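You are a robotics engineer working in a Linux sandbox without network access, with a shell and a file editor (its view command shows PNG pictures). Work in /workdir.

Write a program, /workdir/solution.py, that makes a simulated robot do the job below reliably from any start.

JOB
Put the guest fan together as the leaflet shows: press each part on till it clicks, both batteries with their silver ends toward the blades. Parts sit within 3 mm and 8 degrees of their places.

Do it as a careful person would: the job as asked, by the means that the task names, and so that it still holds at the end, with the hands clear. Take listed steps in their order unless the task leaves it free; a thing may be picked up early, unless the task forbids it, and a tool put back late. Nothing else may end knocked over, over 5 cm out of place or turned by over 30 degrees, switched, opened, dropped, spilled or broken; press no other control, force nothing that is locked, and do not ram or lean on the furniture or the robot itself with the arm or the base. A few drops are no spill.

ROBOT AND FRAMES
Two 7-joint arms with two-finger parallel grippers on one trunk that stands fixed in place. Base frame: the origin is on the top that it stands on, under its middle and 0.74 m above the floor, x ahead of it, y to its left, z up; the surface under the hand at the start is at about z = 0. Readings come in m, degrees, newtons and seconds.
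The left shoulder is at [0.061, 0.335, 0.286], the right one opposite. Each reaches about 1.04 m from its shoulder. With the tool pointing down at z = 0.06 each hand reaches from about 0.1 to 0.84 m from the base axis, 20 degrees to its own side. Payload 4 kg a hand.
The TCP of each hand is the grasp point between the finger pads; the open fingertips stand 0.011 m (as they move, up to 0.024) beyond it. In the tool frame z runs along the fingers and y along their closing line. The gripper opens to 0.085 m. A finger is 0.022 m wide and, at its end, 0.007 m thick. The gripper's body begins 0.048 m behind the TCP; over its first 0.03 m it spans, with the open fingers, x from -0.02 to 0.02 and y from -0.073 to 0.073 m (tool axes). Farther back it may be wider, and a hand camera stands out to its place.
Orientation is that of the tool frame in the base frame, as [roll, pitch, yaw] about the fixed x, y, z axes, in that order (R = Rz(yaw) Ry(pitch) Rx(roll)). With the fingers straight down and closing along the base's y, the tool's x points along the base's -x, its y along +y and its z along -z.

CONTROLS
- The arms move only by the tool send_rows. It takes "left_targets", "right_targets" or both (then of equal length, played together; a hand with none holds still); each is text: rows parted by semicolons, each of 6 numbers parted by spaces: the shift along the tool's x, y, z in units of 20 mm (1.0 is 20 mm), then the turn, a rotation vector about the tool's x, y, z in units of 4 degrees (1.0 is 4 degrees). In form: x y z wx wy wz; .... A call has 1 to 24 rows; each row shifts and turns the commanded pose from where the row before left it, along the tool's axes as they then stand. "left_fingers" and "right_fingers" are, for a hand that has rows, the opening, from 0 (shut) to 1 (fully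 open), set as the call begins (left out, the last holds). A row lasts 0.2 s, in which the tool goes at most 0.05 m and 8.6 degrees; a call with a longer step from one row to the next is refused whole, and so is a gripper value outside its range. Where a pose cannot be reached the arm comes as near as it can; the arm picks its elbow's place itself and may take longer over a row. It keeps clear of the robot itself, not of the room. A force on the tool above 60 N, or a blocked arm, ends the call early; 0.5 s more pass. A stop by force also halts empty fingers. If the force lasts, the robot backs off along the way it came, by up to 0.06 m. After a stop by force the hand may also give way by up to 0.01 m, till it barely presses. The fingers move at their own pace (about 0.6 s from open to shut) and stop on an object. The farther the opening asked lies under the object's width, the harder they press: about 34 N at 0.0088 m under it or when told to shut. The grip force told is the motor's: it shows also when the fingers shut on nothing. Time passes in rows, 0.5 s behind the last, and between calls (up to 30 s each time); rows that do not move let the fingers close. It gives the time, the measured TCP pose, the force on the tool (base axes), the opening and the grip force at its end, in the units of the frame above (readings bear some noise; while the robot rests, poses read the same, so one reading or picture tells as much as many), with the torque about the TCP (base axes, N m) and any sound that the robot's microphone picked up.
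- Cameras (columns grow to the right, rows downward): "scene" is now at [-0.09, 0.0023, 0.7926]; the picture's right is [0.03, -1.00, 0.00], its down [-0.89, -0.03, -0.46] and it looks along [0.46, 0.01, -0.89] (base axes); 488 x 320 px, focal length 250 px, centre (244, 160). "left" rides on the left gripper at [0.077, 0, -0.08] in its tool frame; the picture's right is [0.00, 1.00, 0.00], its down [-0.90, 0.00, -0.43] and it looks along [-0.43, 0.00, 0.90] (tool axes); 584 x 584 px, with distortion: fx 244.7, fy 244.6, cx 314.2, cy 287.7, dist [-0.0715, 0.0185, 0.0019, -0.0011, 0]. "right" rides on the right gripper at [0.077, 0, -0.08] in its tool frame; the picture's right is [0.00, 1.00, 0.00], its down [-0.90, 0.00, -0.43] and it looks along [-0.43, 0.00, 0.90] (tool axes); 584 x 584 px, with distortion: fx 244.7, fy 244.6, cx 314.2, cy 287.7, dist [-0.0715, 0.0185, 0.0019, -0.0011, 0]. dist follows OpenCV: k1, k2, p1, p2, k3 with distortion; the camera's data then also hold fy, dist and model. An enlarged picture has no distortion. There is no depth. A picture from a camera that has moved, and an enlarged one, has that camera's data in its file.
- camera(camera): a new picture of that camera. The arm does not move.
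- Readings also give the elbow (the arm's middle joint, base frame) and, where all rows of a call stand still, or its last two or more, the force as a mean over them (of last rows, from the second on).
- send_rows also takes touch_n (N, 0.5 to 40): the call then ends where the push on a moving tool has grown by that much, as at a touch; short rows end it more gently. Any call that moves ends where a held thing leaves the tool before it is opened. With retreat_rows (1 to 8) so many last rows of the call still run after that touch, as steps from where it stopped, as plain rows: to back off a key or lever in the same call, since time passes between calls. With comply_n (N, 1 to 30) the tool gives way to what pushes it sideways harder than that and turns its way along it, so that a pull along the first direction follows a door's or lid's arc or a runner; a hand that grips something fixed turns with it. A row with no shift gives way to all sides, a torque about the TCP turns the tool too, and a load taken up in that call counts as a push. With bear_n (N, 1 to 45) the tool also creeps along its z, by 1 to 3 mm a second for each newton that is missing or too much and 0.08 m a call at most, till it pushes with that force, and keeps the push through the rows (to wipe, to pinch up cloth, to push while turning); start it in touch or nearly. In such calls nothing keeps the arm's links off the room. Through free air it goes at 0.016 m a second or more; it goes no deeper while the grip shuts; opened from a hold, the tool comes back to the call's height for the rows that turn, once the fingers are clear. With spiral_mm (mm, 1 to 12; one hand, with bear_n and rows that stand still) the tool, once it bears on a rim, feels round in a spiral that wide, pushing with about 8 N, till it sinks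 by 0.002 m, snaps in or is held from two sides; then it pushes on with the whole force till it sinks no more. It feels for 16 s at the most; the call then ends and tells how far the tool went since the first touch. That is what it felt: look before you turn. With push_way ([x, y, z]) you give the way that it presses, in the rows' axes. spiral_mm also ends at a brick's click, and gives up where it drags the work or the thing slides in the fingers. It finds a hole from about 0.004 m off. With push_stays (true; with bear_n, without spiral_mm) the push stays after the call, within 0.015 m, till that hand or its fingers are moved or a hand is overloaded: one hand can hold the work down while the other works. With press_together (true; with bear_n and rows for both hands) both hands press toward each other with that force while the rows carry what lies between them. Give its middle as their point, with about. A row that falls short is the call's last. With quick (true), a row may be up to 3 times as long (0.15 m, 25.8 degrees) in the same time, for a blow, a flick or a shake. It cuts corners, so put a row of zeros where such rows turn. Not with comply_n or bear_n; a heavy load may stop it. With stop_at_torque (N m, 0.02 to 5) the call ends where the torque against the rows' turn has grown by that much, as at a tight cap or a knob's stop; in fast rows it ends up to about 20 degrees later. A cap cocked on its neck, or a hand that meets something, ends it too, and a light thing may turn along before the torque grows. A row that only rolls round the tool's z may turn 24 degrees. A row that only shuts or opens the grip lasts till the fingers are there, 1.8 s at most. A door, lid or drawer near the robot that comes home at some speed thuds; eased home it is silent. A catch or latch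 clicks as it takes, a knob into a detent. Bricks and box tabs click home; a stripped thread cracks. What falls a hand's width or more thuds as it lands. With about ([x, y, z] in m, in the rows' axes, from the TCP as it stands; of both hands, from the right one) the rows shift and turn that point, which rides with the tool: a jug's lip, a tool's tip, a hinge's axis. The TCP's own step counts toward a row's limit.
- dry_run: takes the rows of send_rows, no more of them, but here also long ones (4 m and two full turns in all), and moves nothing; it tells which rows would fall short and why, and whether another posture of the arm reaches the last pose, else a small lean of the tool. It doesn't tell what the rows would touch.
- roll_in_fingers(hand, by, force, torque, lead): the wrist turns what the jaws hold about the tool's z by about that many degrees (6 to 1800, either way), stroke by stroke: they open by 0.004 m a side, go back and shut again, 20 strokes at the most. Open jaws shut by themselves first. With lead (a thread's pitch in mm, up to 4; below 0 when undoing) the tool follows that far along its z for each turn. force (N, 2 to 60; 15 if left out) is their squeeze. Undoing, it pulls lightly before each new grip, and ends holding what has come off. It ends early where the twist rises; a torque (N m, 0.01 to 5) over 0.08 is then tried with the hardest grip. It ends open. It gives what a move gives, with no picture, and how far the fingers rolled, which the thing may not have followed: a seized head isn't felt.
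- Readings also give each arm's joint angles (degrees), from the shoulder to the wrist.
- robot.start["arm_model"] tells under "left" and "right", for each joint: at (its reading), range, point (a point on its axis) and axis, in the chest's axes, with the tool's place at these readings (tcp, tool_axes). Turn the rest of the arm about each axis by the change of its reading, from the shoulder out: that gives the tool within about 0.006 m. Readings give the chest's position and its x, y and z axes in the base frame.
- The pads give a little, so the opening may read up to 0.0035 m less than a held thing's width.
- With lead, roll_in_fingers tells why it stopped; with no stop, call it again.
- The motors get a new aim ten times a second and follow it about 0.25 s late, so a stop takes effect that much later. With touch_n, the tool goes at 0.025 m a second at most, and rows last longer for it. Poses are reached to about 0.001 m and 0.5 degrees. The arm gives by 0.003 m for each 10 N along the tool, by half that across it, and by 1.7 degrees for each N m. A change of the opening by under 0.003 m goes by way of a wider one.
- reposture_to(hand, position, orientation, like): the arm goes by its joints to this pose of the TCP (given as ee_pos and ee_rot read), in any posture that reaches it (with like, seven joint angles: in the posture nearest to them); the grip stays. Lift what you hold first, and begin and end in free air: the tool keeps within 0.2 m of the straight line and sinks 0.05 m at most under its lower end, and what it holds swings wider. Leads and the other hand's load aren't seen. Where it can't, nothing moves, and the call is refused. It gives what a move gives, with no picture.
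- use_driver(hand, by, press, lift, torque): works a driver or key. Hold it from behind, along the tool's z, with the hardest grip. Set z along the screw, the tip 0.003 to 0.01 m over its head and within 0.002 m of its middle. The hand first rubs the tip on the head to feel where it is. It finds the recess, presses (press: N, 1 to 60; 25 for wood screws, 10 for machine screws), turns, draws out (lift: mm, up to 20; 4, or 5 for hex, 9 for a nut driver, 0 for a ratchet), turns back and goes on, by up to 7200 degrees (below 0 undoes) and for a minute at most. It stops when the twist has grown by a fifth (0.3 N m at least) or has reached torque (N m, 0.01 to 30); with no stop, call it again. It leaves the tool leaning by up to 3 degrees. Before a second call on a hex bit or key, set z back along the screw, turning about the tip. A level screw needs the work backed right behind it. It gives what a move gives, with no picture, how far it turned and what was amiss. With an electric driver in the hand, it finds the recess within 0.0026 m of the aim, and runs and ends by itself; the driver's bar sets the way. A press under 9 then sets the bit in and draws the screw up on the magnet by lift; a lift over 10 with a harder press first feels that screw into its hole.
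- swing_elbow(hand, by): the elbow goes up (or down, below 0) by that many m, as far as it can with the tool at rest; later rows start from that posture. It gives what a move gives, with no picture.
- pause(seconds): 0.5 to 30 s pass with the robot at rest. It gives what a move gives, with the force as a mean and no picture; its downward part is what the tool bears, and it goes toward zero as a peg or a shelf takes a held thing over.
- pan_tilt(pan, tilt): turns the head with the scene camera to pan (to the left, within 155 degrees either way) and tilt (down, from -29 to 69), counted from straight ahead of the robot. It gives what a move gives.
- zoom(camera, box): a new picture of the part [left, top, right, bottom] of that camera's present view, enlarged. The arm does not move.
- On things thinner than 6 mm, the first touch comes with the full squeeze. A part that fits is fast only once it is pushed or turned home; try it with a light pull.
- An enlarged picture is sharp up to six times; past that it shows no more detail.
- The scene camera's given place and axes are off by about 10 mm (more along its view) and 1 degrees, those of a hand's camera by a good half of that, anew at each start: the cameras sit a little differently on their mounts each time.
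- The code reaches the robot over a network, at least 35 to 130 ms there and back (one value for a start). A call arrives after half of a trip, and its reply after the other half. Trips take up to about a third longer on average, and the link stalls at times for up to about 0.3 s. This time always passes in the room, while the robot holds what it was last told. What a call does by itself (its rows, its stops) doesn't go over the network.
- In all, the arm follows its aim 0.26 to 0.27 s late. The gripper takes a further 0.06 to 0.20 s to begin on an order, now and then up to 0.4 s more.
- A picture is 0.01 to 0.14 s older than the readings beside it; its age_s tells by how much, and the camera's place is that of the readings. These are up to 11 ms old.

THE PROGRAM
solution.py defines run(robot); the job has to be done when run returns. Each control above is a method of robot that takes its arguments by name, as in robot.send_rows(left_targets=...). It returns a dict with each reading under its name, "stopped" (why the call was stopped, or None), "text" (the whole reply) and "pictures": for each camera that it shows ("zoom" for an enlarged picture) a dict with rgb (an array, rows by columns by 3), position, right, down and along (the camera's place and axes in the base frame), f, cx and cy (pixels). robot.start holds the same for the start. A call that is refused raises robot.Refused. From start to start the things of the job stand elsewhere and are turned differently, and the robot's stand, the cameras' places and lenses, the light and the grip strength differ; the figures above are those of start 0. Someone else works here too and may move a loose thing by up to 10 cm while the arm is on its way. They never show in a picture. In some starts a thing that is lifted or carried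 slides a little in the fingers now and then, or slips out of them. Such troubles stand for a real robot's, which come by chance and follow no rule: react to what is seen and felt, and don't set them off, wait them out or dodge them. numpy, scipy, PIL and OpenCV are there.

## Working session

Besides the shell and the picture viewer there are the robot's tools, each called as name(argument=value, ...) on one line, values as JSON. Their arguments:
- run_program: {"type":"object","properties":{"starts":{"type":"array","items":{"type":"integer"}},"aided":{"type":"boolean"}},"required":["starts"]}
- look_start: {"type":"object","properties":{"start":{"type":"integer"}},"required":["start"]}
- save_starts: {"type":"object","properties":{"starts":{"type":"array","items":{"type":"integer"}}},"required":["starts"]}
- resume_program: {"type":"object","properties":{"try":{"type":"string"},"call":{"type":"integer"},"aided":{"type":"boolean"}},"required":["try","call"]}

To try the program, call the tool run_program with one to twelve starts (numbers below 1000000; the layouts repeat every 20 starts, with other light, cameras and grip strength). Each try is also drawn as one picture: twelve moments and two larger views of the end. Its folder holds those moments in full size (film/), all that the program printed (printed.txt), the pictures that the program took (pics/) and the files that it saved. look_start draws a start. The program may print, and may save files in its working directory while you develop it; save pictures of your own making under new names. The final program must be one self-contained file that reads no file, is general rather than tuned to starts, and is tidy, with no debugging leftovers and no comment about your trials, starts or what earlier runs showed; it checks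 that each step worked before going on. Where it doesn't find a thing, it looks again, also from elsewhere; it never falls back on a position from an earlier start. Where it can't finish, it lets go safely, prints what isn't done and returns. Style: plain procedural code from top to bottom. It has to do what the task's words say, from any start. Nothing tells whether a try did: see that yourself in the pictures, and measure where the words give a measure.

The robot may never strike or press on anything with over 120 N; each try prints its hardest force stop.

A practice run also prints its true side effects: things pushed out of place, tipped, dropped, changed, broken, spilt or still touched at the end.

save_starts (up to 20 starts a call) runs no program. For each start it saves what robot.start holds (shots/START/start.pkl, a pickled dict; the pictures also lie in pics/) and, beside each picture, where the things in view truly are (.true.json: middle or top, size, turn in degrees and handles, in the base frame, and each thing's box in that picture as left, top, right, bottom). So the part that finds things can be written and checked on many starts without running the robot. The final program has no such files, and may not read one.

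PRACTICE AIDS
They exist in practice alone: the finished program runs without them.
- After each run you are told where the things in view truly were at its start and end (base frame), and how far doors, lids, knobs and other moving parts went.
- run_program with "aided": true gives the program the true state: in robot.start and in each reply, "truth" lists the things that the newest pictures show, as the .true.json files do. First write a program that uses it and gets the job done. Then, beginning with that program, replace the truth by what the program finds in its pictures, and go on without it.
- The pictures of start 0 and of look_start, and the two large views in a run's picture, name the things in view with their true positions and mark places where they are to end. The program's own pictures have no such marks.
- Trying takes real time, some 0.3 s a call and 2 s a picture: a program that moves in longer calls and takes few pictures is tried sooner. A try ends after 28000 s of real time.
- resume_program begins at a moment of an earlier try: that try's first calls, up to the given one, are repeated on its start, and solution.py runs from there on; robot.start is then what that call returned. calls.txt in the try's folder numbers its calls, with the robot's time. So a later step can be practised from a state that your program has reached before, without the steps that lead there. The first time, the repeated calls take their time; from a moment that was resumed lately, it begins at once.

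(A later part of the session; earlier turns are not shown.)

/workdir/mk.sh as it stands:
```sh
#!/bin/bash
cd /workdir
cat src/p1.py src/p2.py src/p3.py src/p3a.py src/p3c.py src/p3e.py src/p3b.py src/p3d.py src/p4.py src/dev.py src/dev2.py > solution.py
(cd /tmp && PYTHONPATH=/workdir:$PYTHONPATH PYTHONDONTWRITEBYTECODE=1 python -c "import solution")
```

```bash
cd /workdir; cat src/p3e.py src/p3b.py src/p3d.py src/dev.py src/dev2.py
```

```text
# ---------------------------------------------------------------- finding a part that has fallen

def tilts(angles, spacing):
    """Rotations that tip z over by these angles, towards all sides."""
    counts = [max(1, round(360 * np.sin(np.radians(angle)) / spacing)) for angle in angles]
    return [turn("z", side) @ turn("y", angle) for angle, count in zip(angles, counts) for side in np.arange(count) * 360 / count]


def attitudes(kind):
    """The ways in which a fallen part may be turned."""
    if kind == "guard":
        return tilts((0, 9, 18, 27, 36), 9)
    if kind == "rotor":
        return [R @ turn("z", spin) for R in tilts((0, 14, 28), 14) for spin in range(0, 72, 9)]
    if kind == "battery":
        return [R @ turn("y", 90) for R in tilts((0, 50, 65, 78, 90, 102, 115, 130, 180), 12)]
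    if kind == "cover":
        return [turn("z", yaw) @ turn("y", pitch) @ turn("x", roll)
                for yaw in range(0, 180, 5) for pitch in (-14, 0, 14) for roll in (0, 25, -25, 90, -90, 180)]
    return tilts((0, 22, 45, 68, 90, 112, 135, 158, 180), 22)


def middle_of(kind, pose):
    return placed(pose, PARTS[kind]["height"] / 2 * UP)


def lowest_of(kind, pose):
    return float(placed(pose, SHAPES[kind]["points"])[:, 2].min())


def vacant(kind, points):
    """Which of these points lie neither inside the fan (its open head aside) nor inside a part of another kind."""
    things = [(thing["pose"], SHAPES[thing["kind"]]["planes"]) for thing in state["things"] if thing["kind"] not in ("tray", kind)]
    empty = np.ones(points.shape[:-1], bool)
    for pose, solids in things + [(state["body"], fan_shape(state["step"])["planes"][1:])]:
        local = placed(inverse(pose), points)
        for planes in solids:
            empty &= (local @ planes[:, :3].T + planes[:, 3] > -0.001).any(-1)
    return empty


def sweep(views, kind, place, reach, heights, size):
    """The best score and pose for each attitude of a part, with its middle near this place and at one of these heights."""
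    model, span = SHAPES[kind], reach + 0.03 + np.linalg.norm(SHAPES[kind]["points"], axis=1).max()
    x, y = np.meshgrid(*[np.arange(-reach, reach + 1e-6, size)] * 2)
    grids = [np.stack([place[0] + x, place[1] + y, np.full_like(x, height)], -1) for height in heights]
    radius, free, tops = int(1.4 * reach / size), np.array([vacant(kind, grid) for grid in grids]), []
    for view in views:
        beyond = ray_to_plane(view, project(view, np.r_[place[:2], np.mean(heights)]), 0.0)
        top = from_above([view], (beyond[0] - span, beyond[0] + span), (beyond[1] - span, beyond[1] + span))
        colour = colour_masks(top).get(COLOURS.get(kind), np.ones(top["rgb"].shape[:2]))
        gates = [0.3 + 0.7 * cv2.remap(share(colour, 4), project(top, grid).astype(np.float32), None, cv2.INTER_LINEAR) for grid in grids]
        top = resampled(top, np.zeros(3), size)
        maps = [cv2.blur(strength, (2, 2)) for strength in edge_maps(top, np.pad(top["tensor"], ((radius, radius), (radius, radius), (0, 0))))]
        shifts = [(project(top, grid) - project(top, np.r_[place[:2], grid[0, 0, 2]]) + radius).astype(np.float32) for grid in grids]
        tops.append((dict(top, in_front=[]), maps, gates, shifts))
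    fits = []
    for R in attitudes(kind):
        foot = -PARTS[kind]["height"] / 2 * R[:, 2]
        levels = [level for level, height in enumerate(heights) if -0.005 < height + lowest_of(kind, (foot, R)) < 0.058]
        totals = np.zeros((len(heights),) + x.shape, np.float32)
        for top, maps, gates, shifts in tops:
            points, _, normals = contour(top, model, (np.r_[place[:2], np.mean(heights)] + foot, R))
            points, normals = points[::len(points) // 60 + 1], normals[::len(points) // 60 + 1]
            for level in levels:
                pixels = np.clip(project(top, placed((np.r_[place[:2], heights[level]] + foot, R), points)), 0, min(top["rgb"].shape[:2]) - 1)
                totals[level] += gates[level] * cv2.remap(shift_scores(maps, pixels, normals, radius), shifts[level], None, cv2.INTER_LINEAR)
        totals *= free
        level, row, column = np.unravel_index(totals.argmax(), totals.shape)
        fits.append((float(totals.max()) / len(views), (grids[level][row, column] + foot, R)))
    return sorted(fits, key=lambda fit: -fit[0])


def socket_agrees(view, kind, pose):
    """Whether a cap shows a dark socket at its foot and none at its top, as far as this view can tell."""
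    facing = pose[1][:, 2] @ unit(view["position"] - pose[0])
    if not kind.endswith("cap") or abs(facing) < 0.45:
        return True
    face = PARTS[kind]["height"] * (facing > 0)
    light = view["rgb"].sum(2)
    inner, outer = (np.percentile(sampled(view, light, placed(pose, circle(radius, face))), 25) for radius in (0.0025, 0.0046 + 0.0012 * (facing < 0)))
    return (inner < 0.8 * outer) == (facing < 0)


def turned_about_middle(kind, pose, R):
    return middle_of(kind, pose) - PARTS[kind]["height"] / 2 * R[:, 2], R


def polished(views, kind, pose):
    """A rough pose drawn onto the edges of these views, and how well it then agrees."""
    freedom = [0.002] * 3 + [8 * (kind != "battery"), 8, 4 * (kind in ("battery", "cover", "rotor"))]
    for size in (0.0005, 0.00025):
        pose, agreement = refine(views, SHAPES[kind], pose, freedom, (middle_of(kind, pose), pose[1]), size)
    return np.mean([a * (1 if socket_agrees(view, kind, pose) else 0.75) for a, view in zip(agreement, views)]), pose


def squared_up(pose):
    """The axes of this pose, tipped so that the steepest of them stands upright."""
    steepest = pose[1][:, abs(pose[1][2]).argmax()]
    return Rotation.align_vectors([UP], [steepest * np.sign(steepest[2])])[0].as_matrix() @ pose[1]


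def fallen_pose(views, kind, place, reach):
    """How well a part that lies anyhow near this place agrees with these views, and its pose."""
    middles = []
    for _, pose in sweep(views, kind, place, reach, np.arange(0.006, 0.07, 0.007), 0.002):
        if len(middles) < 2 and all(np.linalg.norm(middle_of(kind, pose) - other) > 0.012 for other in middles):
            middles.append(middle_of(kind, pose))
    fits = [polished(views, kind, pose) for middle in middles
            for _, pose in sweep(views, kind, middle, 0.008, middle[2] + np.arange(-0.006, 0.007, 0.003), 0.001)[:6]]
    score, pose = max(fits, key=lambda fit: fit[0])
    others = [axes @ turn("y", flip) for axes in (pose[1], squared_up(pose)) for flip in (0, 180)]
    score, pose = max([(score, pose)] + [polished(views, kind, turned_about_middle(kind, pose, R)) for R in others], key=lambda fit: fit[0])
    R = pose[1]
    if kind == "battery":
        R = turn("z", heading(R[:, 0])) @ turn("y", -np.degrees(np.arcsin(R[2, 0])))
    elif kind not in ("rotor", "cover"):
        R = turn("z", heading(R[:, 2])) @ turn("y", tilt_of(pose))
    return score * vacant(kind, middle_of(kind, pose)), turned_about_middle(kind, pose, R)


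# ---------------------------------------------------------------- calibrating the hands' cameras

def red_crosses(picture, expected):
    """The pixels of the two red crosses in the battery bay, or None."""
    rgb = cv2.GaussianBlur(picture["rgb"].astype(np.float32), (0, 0), 0.8) + 2
    redness = np.log(rgb[..., 0] / rgb[..., 1])
    count, labels, stats, middles = cv2.connectedComponentsWithStats((redness - np.median(redness) > 0.5).astype(np.uint8))
    scale = picture["f"] / ((expected.mean(0) - picture["position"]) @ picture["along"])
    spots = []
    for i in range(1, count):
        red, green, blue = np.median(rgb[labels == i], axis=0)
        if 0.5 < stats[i, cv2.CC_STAT_AREA] / scale ** 2 / 28e-6 < 1.7 and blue > 0.6 * green:
            spots.append(middles[i])
    span = np.diff(project(picture, expected), axis=0)[0]
    pairs = [(np.linalg.norm(b - a - span), np.array([a, b])) for a in spots for b in spots]
    miss, pair = min(pairs, key=lambda pair: pair[0], default=(np.inf, None))
    return pair if miss < 0.25 * np.linalg.norm(span) else None


def pose_facing(hand, point, distance, spin, lean, across=0.0, up=0.0):
    """The cost and the easiest pose near this turn and lean that has a point before the hand's camera."""
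    position, axes = camera_in_tool(hand)
    choices = []
    for give in (0, 20, -20, 40, -40):
        for bow in (0, -10, 10):
            R = tool_axes(heading(point - SHOULDER[hand]) + 180 + spin + give, lean + bow)
            pose = (point - R @ (position + [up, across, 0] + distance * axes[:, 2]), R)
            choices.append((strain(hand, pose) + abs(give) / 20 + abs(bow) / 10, pose))
    return min(choices, key=lambda choice: choice[0])


def calibrate(hand):
    """Find how the hand's camera really sits, from views of the red crosses from several sides."""
    crosses, views = placed(state["body"], CROSSES), []
    for view in [(0.24, 0, 10), (0.19, 0, 10, 0.06, 0.04), (0.19, 0, 10, -0.06, 0.04), (0.19, 70, 20, 0, 0.02),
                 (0.24, 70, 5, 0.03), (0.23, 0, 22, 0, 0.06), (0.24, -70, 5, -0.03), (0.19, -70, 20, 0, 0.02)]:
        cost, pose = pose_facing(hand, crosses.mean(0), *view)
        if cost > 8:
            continue
        travel(hand, raised(pose, max(0.0, 0.095 - pose[0][2])), opening=FULL_OPENING, rest=1)
        picture = close_up(hand, crosses, 0.02 if views else 0.045)
        pixels = red_crosses(picture, crosses)
        log("cal", picture, hand=hand, pixels=pixels)
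        if pixels is not None:
            if not views:
                crosses = np.array([ray_to_plane(picture, pixel, CROSSES[0, 2]) for pixel in pixels])
            views.append((picture, pixels))
    if len(views) < 5:
        state["mistaken"].append(("body", state["body"][0]))
        raise Trouble("the %s hand does not see the marks on the fan" % hand)

    def misses(x):
        body = (np.array([x[6], x[7], 0.0]), turn("z", np.degrees(x[8])))
        seen = [(project(corrected(picture, x), placed(body, CROSSES)) - pixels) / picture["f"] * 0.2 for picture, pixels in views]
        return np.r_[np.ravel(seen) / 0.0001, x[:3] / 0.007, x[3:6] / 0.012]

    yaw = heading(crosses[1] - crosses[0])
    head = crosses[0] - turn("z", yaw) @ CROSSES[0]
    solved = least_squares(misses, np.r_[np.zeros(6), head[:2], np.radians(yaw)], x_scale=1e-3, loss="soft_l1")
    if len(views) < 8 or np.sort(abs(solved.fun))[-3] > 3: note("cal", hand, len(views), (solved.x[:6] * 1e3).round(1), "res", np.sort(abs(solved.fun[:-6]))[[len(views) * 2, -3, -1]].round(1))
    if np.sort(abs(solved.fun))[-3] > 5:
        raise Trouble("the views of the %s hand do not agree" % hand)
    state["mounts"][hand] = solved.x[:6]
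    state["body"] = (np.array([solved.x[6], solved.x[7], 0.0]), turn("z", np.degrees(solved.x[8])))


# ---------------------------------------------------------------- surveying the table

def patch_from_above(camera, view, xs, ys):
    """A part of the table seen from above, joined from an enlarged picture for each cell of this grid."""
    cells = [block(x0 - 0.015, x1 + 0.015, y0 - 0.015, y1 + 0.015, 0, 0.01) for x0, x1 in zip(xs, xs[1:]) for y0, y1 in zip(ys, ys[1:])]
    tiles = [enlarge(camera, view, cell) for cell in cells]
    if camera in HANDS:
        tiles = [on_hand(camera, tile) for tile in tiles]
    picture = from_above(tiles, (xs[0] - 0.02, xs[-1] + 0.02), (ys[0] - 0.02, ys[-1] + 0.02))
    log("top", picture)
    return picture


def pose_over(point, distance):
    """The hand and its easiest pose for having this point before its camera."""
    choices = []
    for hand in HANDS:
        for spin in range(-90, 91, 30):
            for lean in (0, 12, 25):
                R = tool_axes(heading(point - SHOULDER[hand]) + 180 + spin, lean)
                camera = chain((np.zeros(3), R), camera_in_tool(hand))
                pose = (point - camera[0] - distance * camera[1][:, 2], R)
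                choices.append((strain(hand, pose) + abs(spin) / 60 + (25 - lean) / 25 + np.linalg.norm(point - SHOULDER[hand]), hand, pose))
    return min(choices, key=lambda choice: choice[0])[1:]


def survey():
    """Find all that lies on the table with the scene camera, and correct that by a hand's look at the fan."""
    for hand in HANDS:
        park(hand)
    call("pan_tilt", pan=0, tilt=62)
    view = call("camera", camera="scene")["pictures"]["scene"]
    find_all(patch_from_above("scene", view, np.linspace(0.04, 0.65, 4), np.linspace(-0.62, 0.62, 5)))
    from_afar = state["body"]
    if len(state["mounts"]) == len(HANDS):
        measure_body(*pose_over(placed(from_afar, [0.07, 0, 0]), 0.24))
    for hand in HANDS:
        if hand not in state["mounts"]:
            calibrate(hand)
    error = chain(state["body"], inverse(from_afar))
    for thing in state["things"]:
        thing["pose"] = chain(error, thing["pose"])
    state["hints"] = {kind: [placed(error, place) for place in places] for kind, places in state["hints"].items()}
    if state["leaflet"] is not None:
        state["leaflet"] = chain(error, state["leaflet"])
    log_survey()


def look_over(kind, middle):
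    """The places in a patch of the table at which a hand's camera sees something like this part."""
    hand, pose = pose_over(middle, 0.33)
    travel(hand, pose, opening=FULL_OPENING, rest=2)
    xs, ys = (middle[axis] + np.array([-0.19, 0, 0.19]) for axis in (0, 1))
    picture = patch_from_above(hand, hand_view(hand, measured(hand)), xs, ys)
    masks = colour_masks(picture)
    if state["leaflet"] is not None:
        paint_out(picture, masks["free"], placed(state["leaflet"], LEAFLET_CORNERS * [0.6, 1, 0.6]), 8)
    known = len(state["things"])
    find_loose(picture, masks, [kind])
    return [middle_of(kind, thing["pose"]) for thing in state["things"][known:]]


def examine(kind, place):
    """Look at a place from three sides. Returns the part of this kind that lies there, however it lies, or None."""
    point = np.r_[place[:2], 0.025]
    options = {hand: [pose_facing(hand, point, 0.2, spin, 0) for spin in (-60, 0, 60)] for hand in HANDS}
    hand = min(HANDS, key=lambda hand: sum(min(cost, 15) for cost, _ in options[hand]) + state["parked"][hand])
    poses, views = [pose for cost, pose in options[hand] if cost < 15], []
    if len(poses) < 2:
        return None
    for pose in poses:
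        travel(hand, pose, opening=FULL_OPENING, rest=2)
        views.append(close_up(hand, point[None], 0.055 + sum(PARTS[kind]["plan"])))
        log("fall", views[-1], kind=kind, point=point, hand=hand, things=list(state["things"]))
    agreement, pose = fallen_pose(views, kind, point, 0.05)
    log_fit("fallen " + kind, [agreement], pose)
    if agreement < (0.5 if kind in COLOURS or kind == "guard" else 0.58):
        return None
    if lies_well(kind, pose):
        pose = (np.r_[pose[0][:2], floor_at(pose[0])], turn("z", heading(pose[1][:, 0])))
    same = [thing for thing in state["things"] if thing["kind"] == kind]
    if same and (not missing(kind) or min(apart(thing["pose"], pose) for thing in same) < 0.03):
        nearest = min(same, key=lambda thing: apart(thing["pose"], pose))
        state["things"] = [thing for thing in state["things"] if thing is not nearest]
    state["things"].append(dict(kind=kind, pose=pose))
    return state["things"][-1]


def search_for(kind):
    """Look closely wherever a part of this kind may be, first near where it was last. Returns it, or None."""
    last = state["last_place"]
    seen = [middle_of(kind, thing["pose"]) for thing in state["things"] if thing["kind"] == kind]
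    ranked = [(np.linalg.norm(place - last) - 0.1 - 0.3 * (not missing(kind)), place) for place in seen] + [(0.0, last)]
    ranked += [(np.linalg.norm(place - last), place) for place in state["hints"].get(kind, [])]
    places, done = [place for _, place in sorted(ranked, key=lambda entry: entry[0])], []
    patches = [np.array([x, y, 0.0]) for x in (0.2, 0.43) for y in (-0.36, 0.0, 0.36)]
    patches.sort(key=lambda patch: np.linalg.norm(patch - last))
    while places or patches and missing(kind):
        if not places:
            places = look_over(kind, patches.pop(0))
            continue
        place = places.pop(0)
        if all(np.linalg.norm((place - other)[:2]) > 0.03 for other in done):
            done.append(place)
            thing = examine(kind, place)
            if thing:
                return thing
    return None


import pickle
LOG = []
def note(*a):
    print("  %.0f" % state["reading"]["t"], *a)
def log(tag, picture, **more):
    rec = {k: v for k, v in picture.items() if k not in ("rgb", "cache")}
    rec.update(png=cv2.imencode(".png", picture["rgb"][:, :, ::-1])[1], tag=tag, t=state["reading"]["t"], step=state["step"],
               truth=state.get("truth"), body=state["body"], **more)
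    if state["held"]: rec["held"] = dict(state["held"])
    with open("log%03d_%s.pkl" % (len(LOG), tag), "wb") as f: pickle.dump(rec, f)
    LOG.append(tag)
_call = call
def call(control, **arguments):
    reply = _call(control, **arguments)
    if "truth" in reply and control in ("camera", "zoom"): state["truth"] = reply["truth"]
    if "left_elbow" in reply:
        for h in HANDS:
            e = reply[h + "_elbow"]
            if (e[2] < 0.3 or abs(e[1]) > 0.5) and not state.get("warned" + h) == state["step"]:
                state["warned" + h] = state["step"]; note("ELBOW", h, e, round(wrist_twist(h, measured(h))))
    for l in reply["text"].splitlines():
        if l.startswith("heard") and l.strip() != "heard: snap": note(l, reply["text"].count("heard"))
    return reply


NAMES = {"fan motor": "motor", "five-blade rotor": "rotor", "rotor cap": "rotor cap", "fan guard": "guard", "blue battery": "battery",
         "battery cover": "cover", "switch cap": "switch cap", "fan body": "body"}
DIARY = open("diary.txt", "w")
def diary(*a):
    print("%.0f" % state["reading"]["t"], state["step"], *a, file=DIARY, flush=True)
def truth_near(kind, p):
    out = []
    for t in state.get("truth") or []:
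        if NAMES.get(t["name"]) != kind: continue
        u = towards(t["yaw"]); q = np.r_[t["centre"][:2], t["foot_top_z"][0]] - {"body": 0.0725, "rotor": 0.003}.get(kind, 0) * u
        out.append((np.linalg.norm(q - p), q, t))
    return min(out, key=lambda o: o[0])[1:] if out else (None, None)
def versus(kind, pose, axes=np.eye(3)):
    q, t = truth_near(kind, pose[0])
    return "" if t is None else "T%s yaw%.0f tilt%d" % ((axes.T @ (q - pose[0]) * 1e3).round(1), wrap(t["yaw"] - heading(pose[1][:, 0])), t["tilt"])
def log_found(kind, fits):
    diary("found", kind, [(round(a, 2), (q[0][:2] * 1e3).round().astype(int).tolist()) for a, q in sorted(fits, key=lambda f: -f[0])[:4]])
def log_fit(kind, agreement, pose):
    diary("fit", kind, np.round(agreement, 2), (pose[0] * 1e3).round(1), "yaw%.1f tilt%.1f" % (heading(pose[1][:, 0]), tilt_of(pose)), versus(kind, pose, pose[1] if kind == "body" else np.eye(3)))
def log_held(kind, agreement, pose, expected, tool):
    d = lambda q: np.r_[tool[1].T @ (q[0] - expected[0]) * 1e3, np.degrees(Rotation.from_matrix(tool[1].T @ q[1] @ expected[1].T @ tool[1]).as_rotvec())[1]].round(1)
    diary("held", kind, "%.2f" % agreement, d(pose), versus(kind, expected, tool[1]), "w%.1f" % (reading(state["held"]["hand"], "gripper_width") * 1e3))
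def log_survey():
    diary("survey", (state["body"][0] * 1e3).round(), [(t["kind"], (t["pose"][0] * 1e3).round().astype(int).tolist()) for t in state["things"]])
_note, _print, _press = note, print, press
def note(*a):
    diary(*a)
def print(*a, **k):
    if "file" not in k: diary(*a); a = ("%.0f/%d" % (state["reading"]["t"], state["step"]),) + a
    _print(*a, **k)
TRACE = []
def trace(hand, h):
    f = state["body"][1].T @ reading(hand, "wrist_force")
    TRACE.append("%.1f:%.0f,%.0f,%.0f%s" % (h * 1e3, *f, "*" * clicked()))
def press(hand, above_seat):
    TRACE.clear(); r = _press(hand, above_seat); diary("pressed", r, hand, " ".join(TRACE)); return r
np.set_printoptions(suppress=True)
```

```bash
cd /workdir; ./mk.sh
```

```text
(no output)
```

run_program(starts=[49,92,114,108], aided=true)

```text
start 49: the program ran to its end; ended at 545 s after 399 calls; force stops 0; side effects: none; picture: runs/030_start49/film.png
truly, at the start (base frame, m): fan body middle [0.388, 0.141, 0.013], turned -87.0 degrees; fan motor middle [0.246, 0.193, 0.015], turned 83.0 degrees; five-blade rotor middle [0.28, 0.432, 0.016], turned -25.0 degrees; rotor cap middle [0.298, 0.259, 0.006], turned 172.0 degrees; fan guard middle [0.413, 0.417, 0.021], turned -92.0 degrees; blue battery middle [0.253, 0.077, 0.007], turned 144.0 degrees; blue battery middle [0.28, -0.301, 0.012], turned 161.0 degrees; battery cover middle [0.232, -0.17, 0.014], turned -91.0 degrees; switch cap middle [0.362, -0.146, 0.011], turned 111.0 degrees; fan head tray middle [0.348, 0.409, 0.006], turned -92.0 degrees; fan handle tray middle [0.34, -0.186, 0.006], turned -75.0 degrees; guest fan leaflet middle [0.634, 0.129, 0.133], turned -88.0 degrees
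truly, at the end (base frame, m): fan body middle [0.389, 0.136, 0.013], turned -88.0 degrees; fan motor middle [0.386, 0.209, 0.02], turned 158.0 degrees; five-blade rotor middle [0.386, 0.206, 0.033], turned -100.0 degrees; rotor cap middle [0.386, 0.209, 0.045], turned -149.0 degrees; fan guard middle [0.386, 0.208, 0.037], turned -136.0 degrees; battery cover middle [0.392, 0.074, 0.021], turned -88.0 degrees; switch cap middle [0.389, 0.144, 0.018], turned 137.0 degrees
545/8 The fan is put together.

start 92: the program ran to its end; ended at 1490 s after 840 calls; force stops 0; side effects: none; picture: runs/030_start92/film.png
truly, at the start (base frame, m): fan body middle [0.196, 0.035, 0.013], turned 5.0 degrees; fan motor middle [0.197, 0.21, 0.02], turned 64.0 degrees; five-blade rotor middle [0.252, 0.293, 0.016], turned -91.0 degrees; rotor cap middle [0.285, 0.122, 0.006], turned -71.0 degrees; fan guard middle [0.38, 0.273, 0.021], turned -16.0 degrees; blue battery middle [0.343, -0.325, 0.012], turned -159.0 degrees; blue battery middle [0.333, -0.235, 0.012], turned 7.0 degrees; battery cover middle [0.186, -0.328, 0.012], turned 89.0 degrees; switch cap middle [0.275, -0.261, 0.011], turned -170.0 degrees; guest fan leaflet middle [0.581, -0.087, 0.133], turned -89.0 degrees; fan head tray middle [0.319, 0.254, 0.006], turned -91.0 degrees; fan handle tray middle [0.32, -0.318, 0.006], turned -88.0 degrees
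truly, at the end (base frame, m): fan body middle [0.197, 0.032, 0.013], turned 5.0 degrees; five-blade rotor middle [0.127, 0.024, 0.033], turned -50.0 degrees; rotor cap middle [0.125, 0.026, 0.045], turned -134.0 degrees; fan guard middle [0.125, 0.026, 0.037], turned 48.0 degrees; blue battery middle [0.287, 0.04, 0.019], turned 5.0 degrees; blue battery middle [0.23, 0.035, 0.02], turned 6.0 degrees; battery cover middle [0.186, -0.328, 0.012], turned 89.0 degrees; switch cap middle [0.275, -0.261, 0.011], turned -170.0 degrees
297/3 Trying again: the guard has slid in the fingers
300/3 Trying again: stopped in row 5 (left hand): the held thing left the tool; the commanded pose is now the measured one
451/4 Trying again: a finger came down on something beside the battery
633/6 Trying again: there is no way to grip the cover
709/6 Trying again: there is no way to grip the cover
788/6 Trying again: there is no way to grip the cover
862/6 Trying again: there is no way to grip the cover
934/6 Trying again: there is no way to grip the cover
1011/6 Trying again: there is no way to grip the cover
1086/6 Trying again: there is no way to grip the cover
1169/6 Trying again: there is no way to grip the cover
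1245/6 Trying again: there is no way to grip the cover
1319/6 Trying again: there is no way to grip the cover
1396/6 Trying again: there is no way to grip the cover
1469/6 Trying again: there is no way to grip the cover
1490/6 Not fitted: cover, switch cap

start 114: the program ran to its end; ended at 611 s after 428 calls; force stops 0; side effects: none; picture: runs/030_start114/film.png
truly, at the start (base frame, m): fan body middle [0.385, -0.005, 0.013], turned -52.0 degrees; fan motor middle [0.365, 0.355, 0.02], turned -70.0 degrees; five-blade rotor middle [0.278, 0.309, 0.016], turned -83.0 degrees; rotor cap middle [0.221, 0.012, 0.006], turned 65.0 degrees; fan guard middle [0.401, 0.245, 0.021], turned 95.0 degrees; blue battery middle [0.228, -0.299, 0.012], turned 17.0 degrees; blue battery middle [0.201, -0.049, 0.007], turned -136.0 degrees; battery cover middle [0.368, -0.415, 0.014], turned 124.0 degrees; switch cap middle [0.393, -0.301, 0.011], turned -35.0 degrees; fan head tray middle [0.35, 0.28, 0.006], turned -83.0 degrees; guest fan leaflet middle [0.652, -0.02, 0.133], turned -94.0 degrees; fan handle tray middle [0.331, -0.342, 0.006], turned -111.0 degrees
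truly, at the end (base frame, m): fan body middle [0.388, -0.006, 0.013], turned -52.0 degrees; fan motor middle [0.343, 0.052, 0.019], turned 171.0 degrees; five-blade rotor middle [0.342, 0.049, 0.032], turned -105.0 degrees; fan guard middle [0.343, 0.051, 0.037], turned 88.0 degrees; battery cover middle [0.426, -0.054, 0.021], turned 128.0 degrees; switch cap middle [0.383, 0.001, 0.018], turned 154.0 degrees
129/0 Trying again: the motor has slid in the fingers
611/8 The fan is put together.

start 108: the program ran to its end; ended at 526 s after 368 calls; force stops 0; side effects: none; picture: runs/030_start108/film.png
truly, at the start (base frame, m): fan body middle [0.347, -0.019, 0.013], turned -84.0 degrees; fan motor middle [0.45, -0.014, 0.015], turned -168.0 degrees; five-blade rotor middle [0.244, 0.331, 0.016], turned -23.0 degrees; rotor cap middle [0.165, -0.136, 0.006], turned -135.0 degrees; fan guard middle [0.377, 0.287, 0.021], turned -179.0 degrees; blue battery middle [0.329, -0.252, 0.012], turned 179.0 degrees; blue battery middle [0.24, -0.12, 0.007], turned -122.0 degrees; battery cover middle [0.456, -0.339, 0.014], turned 105.0 degrees; switch cap middle [0.407, -0.345, 0.011], turned 125.0 degrees; guest fan leaflet middle [0.644, 0.022, 0.133], turned -85.0 degrees; fan head tray middle [0.33, 0.289, 0.006], turned -95.0 degrees; fan handle tray middle [0.34, -0.33, 0.006], turned -77.0 degrees
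truly, at the end (base frame, m): fan body middle [0.348, -0.02, 0.013], turned -84.0 degrees; fan motor middle [0.34, 0.052, 0.019], turned -41.0 degrees; five-blade rotor middle [0.343, 0.053, 0.032], turned 10.0 degrees; fan guard middle [0.34, 0.052, 0.037], turned 142.0 degrees; battery cover middle [0.354, -0.082, 0.021], turned -84.0 degrees; switch cap middle [0.347, -0.012, 0.018], turned -63.0 degrees
526/8 The fan is put together.
```

```bash
cd /workdir; cat runs/030_start92/diary.txt | cut -c1-230 | sed -n 1,140p
```

```text
2 0 swing left [0.2127 0.4765 0.6527] 0.14
24 0 found body [(0.68, [128, 39]), (0.4, [381, 288]), (0.34, [229, 336]), (0.31, [244, 81])]
24 0 found guard [(0.84, [388, 290]), (0.23, [165, -312])]
24 0 found cover [(0.49, [191, -326]), (0.38, [194, -293]), (0.37, [193, -362])]
24 0 found rotor [(0.85, [257, 313])]
24 0 found battery [(np.float64(0.82), [354, -323]), (np.float64(0.72), [343, -231]), (np.float64(0.43), [340, -329]), (np.float64(0.42), [358, -229])]
24 0 found switch cap [(0.79, [285, -258])]
24 0 found rotor cap [(0.71, [292, 136]), (0.47, [194, -326]), (0.43, [206, 228]), (0.39, [195, -255])]
24 0 found motor [(0.77, [201, 225]), (0.52, [32, -30]), (0.44, [30, 41]), (0.42, [184, -408])]
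53 0 swing left [0.3163 0.3729 0.6138] 0.17
83 0 swing right [ 0.3601 -0.3385  0.5821] 0.2
97 0 survey [124.  28.   0.] [('tray', [330, -327, 0]), ('tray', [323, 260, 0]), ('guard', [385, 279, 5]), ('rotor', [254, 302, 5]), ('battery', [348, -335, 5]), ('battery', [338, -243, 5]), ('switch cap', [279, -269, 5]), ('rotor
106 0 fit fallen motor [0.68] [197.7 209.5   4.1] yaw-59.4 tilt0.1 
106 0 plan motor 0.5 right (0, -8, 0, 0.024) 255 stopover
117 0 fit motor [0.65] [197.5 209.4   4.2] yaw-59.4 tilt0.1 T[-0.5  0.6  0.8] yaw123 tilt0
124 0 held motor 0.60 [-1.2 -0.6  0.1 -1.4] T[-0.4 -1.  -1.3] yaw124 tilt1 w23.6
144 0 fit fallen motor [0.71] [280.7 198.2   4.5] yaw-75.9 tilt0.2 
150 0 fit motor [0.68] [280.8 198.7   5. ] yaw-75.9 tilt0.0 T[-0.8  0.3  0. ] yaw124 tilt0
152 0 fit motor [0.67 0.63] [280.8 198.7   5. ] yaw-75.9 tilt0.0 T[-0.8  0.3 -0. ] yaw124 tilt0
161 0 held motor 0.60 [ 0.2 -0.5  0.  -1. ] T[ 0.6 -1.1 -0.4] yaw124 tilt0 w23.6
167 0 fit body [0.74] [123.7  28.8   0. ] yaw4.6 tilt0.0 T[ 0.1 -0.2 -0. ] yaw0 tilt0
167 0 held motor 0.57 [ 0.4 -0.5 -0.1  1. ] T[-0.6 -1.4 -0.3] yaw124 tilt1 w23.6
167 0 skim 33 [-24.  83.  64.]
173 0 held motor 0.58 [ 0.5 -0.5  0.1  0.4] T[-0.  -1.1 -0.3] yaw122 tilt1 w23.6
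178 0 pressed True right -0.3:-1,-1,6*
188 1 fit rotor [0.71] [252.7 295.4   5. ] yaw51.9 tilt0.0 T[-0.7  0.6 -0. ] yaw-143 tilt0
190 1 fit rotor [0.7 0.5] [252.7 295.4   5.1] yaw51.9 tilt0.0 T[-0.7  0.6 -0.1] yaw-143 tilt0
199 1 held rotor 0.64 [-1.1 -0.5  0.   0.2] T[-1.3 -0.3 -0.3] yaw-143 tilt0 w23.7
205 1 fit body [0.75] [123.2  27.    0. ] yaw4.8 tilt0.0 T[-0.3  0.7 -0. ] yaw0 tilt0
205 1 held rotor 0.60 [-1.2 -0.4 -0.  -0.7] T[-0.2 -1.7 -0.4] yaw-143 tilt0 w23.7
205 1 skim 42 [-0.  3. 63.]
209 1 held rotor 0.60 [-1.2 -0.5  0.1  0.3] T[-0.2 -1.6  0.5] yaw-143 tilt1 w23.7
220 1 heard: snap, pop 1
222 1 pressed True right 0.1:0,-0,3* 0.0:-1,0,6* 0.0:1,1,7*
231 2 fit rotor cap [0.68] [285.4 121.6  -0. ] yaw-0.2 tilt0.0 T[-0.4  0.4  0. ] yaw-71 tilt0
233 2 fit rotor cap [0.63 0.67] [285.5 121.6   0.1] yaw-0.2 tilt0.0 T[-0.5  0.4 -0.1] yaw-71 tilt0
239 2 held rotor cap 0.67 [-0.3 -0.4 -0.   0.2] T[ 0.8 -1.2 -0.8] yaw-70 tilt0 w20.6
245 2 fit body [0.77] [123.3  27.5   0. ] yaw4.8 tilt0.0 T[-0.5  0.2 -0. ] yaw0 tilt0
245 2 held rotor cap 0.86 [-0.5 -0.4 -0.2 -0.4] T[ 0.7 -1.5 -1.3] yaw-61 tilt1 w20.6
245 2 skim 50 [-23.  79.  63.]
250 2 held rotor cap 0.82 [-0.4 -0.4 -0.2 -0. ] T[-0.  -1.  -1.6] yaw-61 tilt0 w20.6
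259 2 pressed True right 0.8:-1,0,2 0.8:-1,-0,2 0.6:-0,0,7 0.6:-0,0,7 -0.7:-1,-0,11*
282 3 fit guard [0.79] [380.  272.1   5. ] yaw-0.2 tilt0.0 T[-0.   0.9 -0. ] yaw-16 tilt0
284 3 fit guard [0.75 0.57] [380.  272.1   4.9] yaw-0.2 tilt0.0 T[-0.   0.9  0.1] yaw-16 tilt0
289 3 held guard 0.70 [-0.7 -0.8  0.1 -0.2] T[-1.5 -0.8  0.3] yaw-16 tilt0 w34.8
297 3 fit body [0.7] [124.3  27.2   0. ] yaw5.2 tilt0.0 T[-0.4  0.5 -0. ] yaw-0 tilt0
297 3 held guard 0.39 [ 0.8 -0.3 -0.  -0. ] T[-0.1 -1.5  6.3] yaw-17 tilt2 w34.8
297 3 Trying again: the guard has slid in the fingers
300 3 Trying again: stopped in row 5 (left hand): the held thing left the tool; the commanded pose is now the measured one
314 3 found body [(0.6, [129, 38]), (0.36, [130, 66]), (0.35, [286, 89]), (0.35, [224, 84])]
314 3 found guard [(0.23, [185, -343])]
314 3 found cover [(0.49, [191, -326]), (0.39, [194, -296]), (0.38, [193, -361])]
314 3 found battery [(np.float64(0.82), [354, -323]), (np.float64(0.73), [343, -231]), (np.float64(0.45), [358, -229]), (np.float64(0.24), [347, -321])]
314 3 found switch cap [(0.78, [285, -258])]
327 3 fit body [0.65] [124.1  27.2  -0. ] yaw5.2 tilt0.0 T[-0.3  0.5  0. ] yaw-0 tilt0
327 3 survey [124.  27.  -0.] [('tray', [325, 261, 0]), ('tray', [330, -327, 0]), ('battery', [348, -335, 5]), ('battery', [337, -243, 5]), ('switch cap', [279, -269, 5])]
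335 3 fit fallen guard [0.74] [125.4  15.4  31. ] yaw-83.1 tilt27.7 
335 3 plan guard 4.0 left (0, -8, 0.003, 0.035) 270 stopover
360 3 fit guard [0.75] [125.3  15.4  31.3] yaw-83.1 tilt27.7 T[  0.7  -6.4 -33.3] yaw154 tilt27
370 3 held guard 0.71 [-0.2 -0.9 -0.2 -0.3] T[ 3.  21.3 26.5] yaw154 tilt28 w34.7
395 3 fit fallen guard [0.77] [ 181.4 -101.7   -0.3] yaw68.2 tilt0.1 
403 3 fit guard [0.77] [ 181.3 -102.    -0.1] yaw68.2 tilt0.0 T[-0.3  1.   0.1] yaw-151 tilt0
405 3 fit guard [0.75 0.67] [ 181.2 -102.    -0.1] yaw68.2 tilt0.0 T[-0.2  1.   0.1] yaw-151 tilt0
412 3 held guard 0.73 [-0.8 -0.9  0.2 -0.1] T[-1.5 -0.1  0.3] yaw-152 tilt0 w34.8
420 3 fit body [0.73] [123.8  27.1  -0. ] yaw5.2 tilt0.0 T[0.1 0.6 0. ] yaw-0 tilt0
420 3 held guard 0.73 [-0.8 -0.9  0.3 -0.2] T[-0.9 -1.5  0.4] yaw-152 tilt0 w34.8
420 3 skim 56 [  33. -121.   63.]
426 3 held guard 0.73 [-0.8 -0.9  0.3 -0.2] T[-0.9 -1.4  0.3] yaw-151 tilt0 w34.8
436 3 pressed True left -0.2:0,-1,2* -0.2:-1,1,8*
446 4 fit battery [0.69] [ 331.  -235.9    0.1] yaw7.4 tilt0.0 T[2.  0.9 4.9] yaw-0 tilt0
448 4 fit battery [0.67 0.46] [ 330.9 -235.9    0.1] yaw7.4 tilt0.0 T[2.1 0.9 4.9] yaw-0 tilt0
451 4 Trying again: a finger came down on something beside the battery
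466 4 found body [(0.71, [127, 37]), (0.33, [218, 76]), (0.29, [281, 83]), (0.12, [218, -302])]
466 4 found cover [(0.49, [191, -326]), (0.39, [194, -296]), (0.38, [193, -361])]
466 4 found battery [(np.float64(0.82), [354, -323]), (np.float64(0.73), [343, -231]), (np.float64(0.45), [358, -229]), (np.float64(0.43), [340, -329])]
466 4 found switch cap [(0.77, [285, -258])]
479 4 fit body [0.74] [123.9  25.8  -0. ] yaw5.8 tilt0.0 T[-0.  -0.4  0. ] yaw0 tilt0
479 4 survey [124.  26.  -0.] [('tray', [328, 260, 0]), ('tray', [333, -326, 0]), ('battery', [351, -334, 5]), ('battery', [340, -242, 5]), ('switch cap', [281, -269, 5])]
490 4 fit fallen battery [0.61] [ 333.  -235.3    4.2] yaw6.3 tilt2.0 
500 4 fit battery [0.73] [ 330.1 -236.3    0. ] yaw7.3 tilt0.0 T[2.9 1.3 5. ] yaw-0 tilt0
502 4 fit battery [0.66 0.63] [ 333.2 -235.8    5. ] yaw7.3 tilt0.0 T[-0.2  0.8 -0. ] yaw-0 tilt0
507 4 held battery 0.60 [-1.1 -0.6 -0.1 -0.3] T[-1.8 -1.6 -0. ] yaw1 tilt3 w14.1
513 4 fit body [0.8] [123.7  25.5   0. ] yaw5.7 tilt0.0 T[ 0.2 -0.1  0. ] yaw0 tilt0
513 4 held battery 0.65 [-1.9 -0.4  0.5  0.5] T[-2.  -1.5  0.4] yaw0 tilt3 w14.1
513 4 skim 30 [ 61. -73.  65.]
518 4 held battery 0.65 [-1.8 -0.6  0.5  0.5] T[-2.  -1.5  0.1] yaw0 tilt4 w14.1
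532 4 pressed True right 1.1:-2,0,4 1.1:-2,0,4 -0.1:-2,-1,6* -0.7:-2,-2,7*
542 5 fit battery [0.71] [ 342.8 -325.6    5. ] yaw-158.4 tilt0.0 T[0.2 0.6 0. ] yaw-1 tilt0
544 5 fit battery [0.7  0.71] [ 342.8 -325.6    5. ] yaw-158.4 tilt0.0 T[0.2 0.6 0. ] yaw-1 tilt0
552 5 held battery 0.77 [-1.4 -0.4  0.3  0. ] T[-0.1 -1.4 -0.5] yaw0 tilt3 w13.8
562 5 fit body [0.72] [125.3  25.9  -0. ] yaw4.9 tilt0.0 T[-0.4  0.8  0. ] yaw0 tilt0
562 5 held battery 0.70 [-1.  -0.5 -0.1  0.4] T[-0.1  0.3  0.2] yaw0 tilt3 w13.8
562 5 skim 33 [161. -44.  65.]
567 5 held battery 0.80 [-1.  -0.5 -0.   0.3] T[ 0.3  0.5 -0.1] yaw0 tilt3 w13.8
581 5 pressed True right 1.3:1,0,4* 0.5:1,1,6* 0.5:-0,1,4* 0.0:2,1,8*
601 6 fit fallen cover [0.21] [ 378.1 -381.3   79.3] yaw-179.1 tilt152.8 
633 6 fit fallen cover [0.83] [ 188.2 -328.3    3. ] yaw89.2 tilt11.1 
633 6 plan cover 74.7 left (0, 25, 0, 0.029) 0 stopover
633 6 Trying again: there is no way to grip the cover
653 6 found body [(0.72, [128, 36]), (0.3, [229, 83]), (0.19, [181, -294])]
653 6 found cover [(np.float64(0.38), [194, -296]), (np.float64(0.38), [193, -360]), (np.float64(0.37), [191, -326])]
653 6 found switch cap [(0.78, [285, -258])]
668 6 fit body [0.74] [124.7  25.6  -0. ] yaw5.1 tilt0.0 T[0.1 0.  0. ] yaw-0 tilt0
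668 6 survey [125.  26.  -0.] [('tray', [327, 261, 0]), ('tray', [333, -326, 0]), ('switch cap', [281, -269, 5])]
680 6 fit fallen cover [0.27] [ 380.  -380.2   82. ] yaw-178.8 tilt140.1 
709 6 fit fallen cover [0.84] [ 187.9 -328.6    2.5] yaw89.3 tilt10.6 
709 6 plan cover 89.2 left (0, 12, 0, 0.029) 0 stopover
709 6 Trying again: there is no way to grip the cover
719 6 swing left [0.274  0.2153 0.6317] 0.18
730 6 found body [(0.72, [128, 36]), (0.32, [238, 85]), (0.19, [180, -294])]
730 6 found cover [(np.float64(0.39), [194, -295]), (np.float64(0.38), [193, -361]), (np.float64(0.25), [191, -326])]
730 6 found switch cap [(0.78, [285, -258])]
744 6 fit body [0.73] [125.1  25.8  -0. ] yaw5.1 tilt0.0 T[-0.3 -0.1  0. ] yaw-0 tilt0
744 6 survey [125.  26.  -0.] [('tray', [328, 260, 0]), ('tray', [333, -326, 0]), ('switch cap', [281, -269, 5])]
756 6 fit fallen cover [0.23] [ 392.  -378.9   82.7] yaw-178.6 tilt152.8 
788 6 fit fallen cover [0.83] [ 188.2 -328.1    3.1] yaw89.2 tilt11.1 
788 6 plan cover 74.6 left (0, 25, 0, 0.029) 0 stopover
788 6 Trying again: there is no way to grip the cover
806 6 found body [(0.72, [128, 36]), (0.31, [229, 83]), (0.19, [181, -294])]
806 6 found cover [(np.float64(0.39), [191, -294]), (np.float64(0.38), [193, -360]), (np.float64(0.12), [191, -326])]
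806 6 found switch cap [(0.77, [285, -258])]
820 6 fit body [0.74] [124.9  25.8   0. ] yaw5.1 tilt0.0 T[-0.1 -0.1 -0. ] yaw-0 tilt0
820 6 survey [125.  26.   0.] [('tray', [327, 260, 0]), ('tray', [333, -325, 0]), ('switch cap', [281, -269, 5])]
832 6 fit fallen cover [0.27] [ 379.3 -379.    83.9] yaw-177.8 tilt140.1 
862 6 fit fallen cover [0.82] [ 188.3 -328.4    3.4] yaw89.2 tilt11.3 
862 6 plan cover 74.7 left (0, 38, 0, 0.029) 0 stopover
862 6 Trying again: there is no way to grip the cover
880 6 found body [(0.72, [128, 36]), (0.32, [237, 88]), (0.19, [181, -294])]
880 6 found cover [(np.float64(0.38), [193, -361]), (np.float64(0.37), [194, -296]), (np.float64(0.0), [191, -326])]
880 6 found switch cap [(0.77, [285, -258])]
894 6 fit body [0.74] [124.9  25.6  -0. ] yaw5.1 tilt0.0 T[-0.1  0.1  0. ] yaw-0 tilt0
894 6 survey [125.  26.  -0.] [('tray', [327, 261, 0]), ('tray', [333, -326, 0]), ('switch cap', [281, -269, 5])]
905 6 fit fallen cover [0.22] [ 383.7 -390.2   69.6] yaw165.9 tilt36.8 
934 6 fit fallen cover [0.84] [ 188.1 -328.4    2.8] yaw89.3 tilt10.6 
934 6 plan cover 67.8 left (0, 25, 0, 0.029) 0 stopover
934 6 Trying again: there is no way to grip the cover
945 6 swing left [0.2731 0.2145 0.6301] 0.18
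955 6 found body [(0.72, [128, 36]), (0.3, [229, 83]), (0.19, [181, -294])]
955 6 found cover [(np.float64(0.39), [193, -361]), (np.float64(0.38), [194, -296]), (np.float64(-0.11), [191, -326])]
955 6 found switch cap [(0.77, [285, -258])]
```

View /workdir/runs/030_start92/film.png

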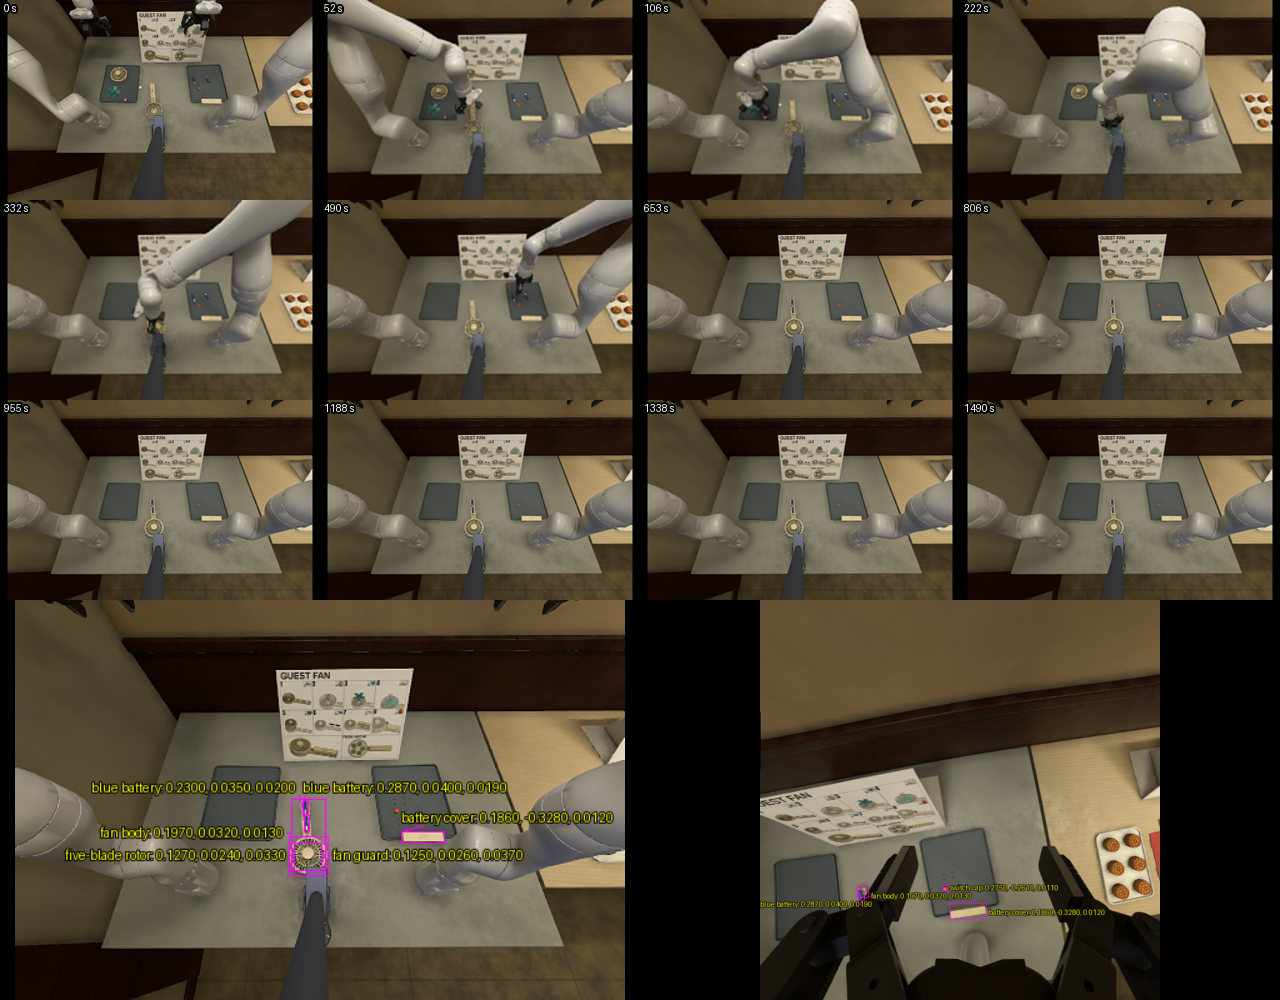

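```bash
cd /workdir; grep -n "cover\|plan" runs/028_start92/diary.txt | cut -c1-200 | tail -12; cat devutil.py | head -60; cat tfall.py
```

```text
4:25 0 found cover [(0.68, [193, -327]), (0.53, [194, -259]), (0.49, [193, -360])]
12:98 0 survey [124.  28.   0.] [('tray', [331, -327, 0]), ('tray', [316, 260, 0]), ('guard', [385, 278, 5]), ('cover', [187, -338, 0]), ('rotor', [255, 302, 5]), ('battery', [348, -335, 5]), ('batter
18:118 0 found cover [(0.68, [193, -327]), (0.52, [194, -261]), (0.48, [193, -362])]
25:133 0 survey [124.  28.   0.] [('tray', [330, -327, 0]), ('tray', [328, 260, 0]), ('guard', [385, 279, 5]), ('cover', [188, -338, 0]), ('rotor', [255, 302, 5]), ('battery', [348, -335, 5]), ('batte
53:318 3 found cover [(0.68, [193, -327]), (0.52, [194, -261]), (0.49, [193, -361])]
57:331 3 survey [124.  26.   0.] [('tray', [332, -327, 0]), ('tray', [327, 261, 0]), ('guard', [387, 277, 5]), ('cover', [188, -338, 0]), ('battery', [349, -335, 5]), ('battery', [338, -243, 5]), ('sw
76:482 6 plan cover 32.4 left (0, 25, 0) 0
77:502 6 fit cover [0.74] [ 184.5 -329.5    8.5] yaw89.3 tilt5.9 T[ 1.5  1.5 -8.5] yaw-0 tilt11
78:505 6 fit cover [0.56 0.68] [ 184.5 -329.1    5. ] yaw89.1 tilt0.0 T[ 1.5  1.1 -5. ] yaw-0 tilt11
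79:514 6 held cover 0.48 [-1.7 -1.8 -0.9  0.4] T[-3.4 -1.1  3.6] yaw1 tilt9 w30.2
81:527 6 held cover 0.57 [-0.9 -1.7  0.  -0.7] T[-2.5 -2.2  4.1] yaw2 tilt9 w30.2
84:562 6 held cover 0.71 [-0.2 -0.7  0.1 -0.6] T[-3.9 -1.8  5.4] yaw0 tilt5 w29.6
import json,glob,cv2,numpy as np
def loadpic(f):
    d=json.load(open(f[:-4]+'.json'))
    for k in('position','right','down','along','dist'):
        if k in d: d[k]=np.array(d[k],float)
    d['rgb']=cv2.imread(f)[:,:,::-1].copy()
    return d
from scipy.optimize import least_squares
from scipy.spatial.transform import Rotation as Rot
from base import project
def corr(p,x):
    R=np.c_[p['right'],p['down'],p['along']]
    q=dict(p);q['position']=p['position']+R@x[:3];R2=R@Rot.from_rotvec(x[3:6]).as_matrix()
    q['right'],q['down'],q['along']=R2.T
    return q
def ortho(p,c,z,half,res,yaw=0):
    n=int(2*half/res) if np.isscalar(half) else None
    hx,hy=(half,half) if np.isscalar(half) else half
    a=np.arange(-hx,hx+res/2,res);b=np.arange(hy,-hy-res/2,-res)
    A,B=np.meshgrid(a,b);cs,sn=np.cos(np.radians(yaw)),np.sin(np.radians(yaw))
    P=np.c_[c[0]+A.ravel()*cs-B.ravel()*sn,c[1]+A.ravel()*sn+B.ravel()*cs,np.full(A.size,z)]
    uv=project(p,P).astype(np.float32).reshape(A.shape+(2,))
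    return cv2.remap(p['rgb'],uv[...,0],uv[...,1],cv2.INTER_CUBIC)
def tri(pics,uvs):
    A=np.zeros((3,3));b=np.zeros(3)
    for p,(u,v) in zip(pics,uvs):
        d=p['along']+p['right']*(u-p['cx'])/p['f']+p['down']*(v-p['cy'])/p['f'];d/=np.linalg.norm(d)
        M=np.eye(3)-np.outer(d,d);A+=M;b+=M@p['position']
    return np.linalg.solve(A,b)
from fall import *
from multiprocessing import Pool
C=cases(sys.argv[2] if len(sys.argv)>2 else '029*')
def one(i):
    c=C[i];k=os.environ.get('AS',c['kind']);t=c['truth'];cv2.setNumThreads(1)
    t0=time.time();a,p=fallen_pose(c['views'],k,c['views'][0]['point'],0.05)
    P=placed(p,SHAPES[k]['points']);mid=middle_of(k,p)
    tl=tilt_of(p) if k!='battery' else abs(np.degrees(np.arcsin(p[1][2,0])))
    return i,p,'%d %s a%.2f d%.1f z%.1f t%.0f/%d;'%(i,k[:7],a,np.linalg.norm((mid-t['centre'])[:2])*1e3,(mid[2]-t['centre'][2])*1e3,tl,t['tilt'])
if __name__=='__main__':
    I=[i for i,c in enumerate(C) if c['truth'] and (sys.argv[1]=='all' or c['kind'] in sys.argv[1].split(',') or str(i) in sys.argv[1].split(','))]
    with Pool(2) as pool: R=pool.map(one,I,1)
    ims=[]
    for i,p,s in sorted(R,key=lambda r:C[r[0]]['kind']):
        print(s,end=' ');r=dict(C[i]['views'][-1]);r['rgb']=overlay(r,SHAPES[C[i]['kind']],p,gain=1)
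        ims.append(crop(r,C[i]['truth']['centre'],np.abs(SHAPES[C[i]['kind']]['points']).max()*1.2+0.005,150))
    sheet(ims,8,1,labels=[str(r[0]) for r in sorted(R,key=lambda r:C[r[0]]['kind'])])
```

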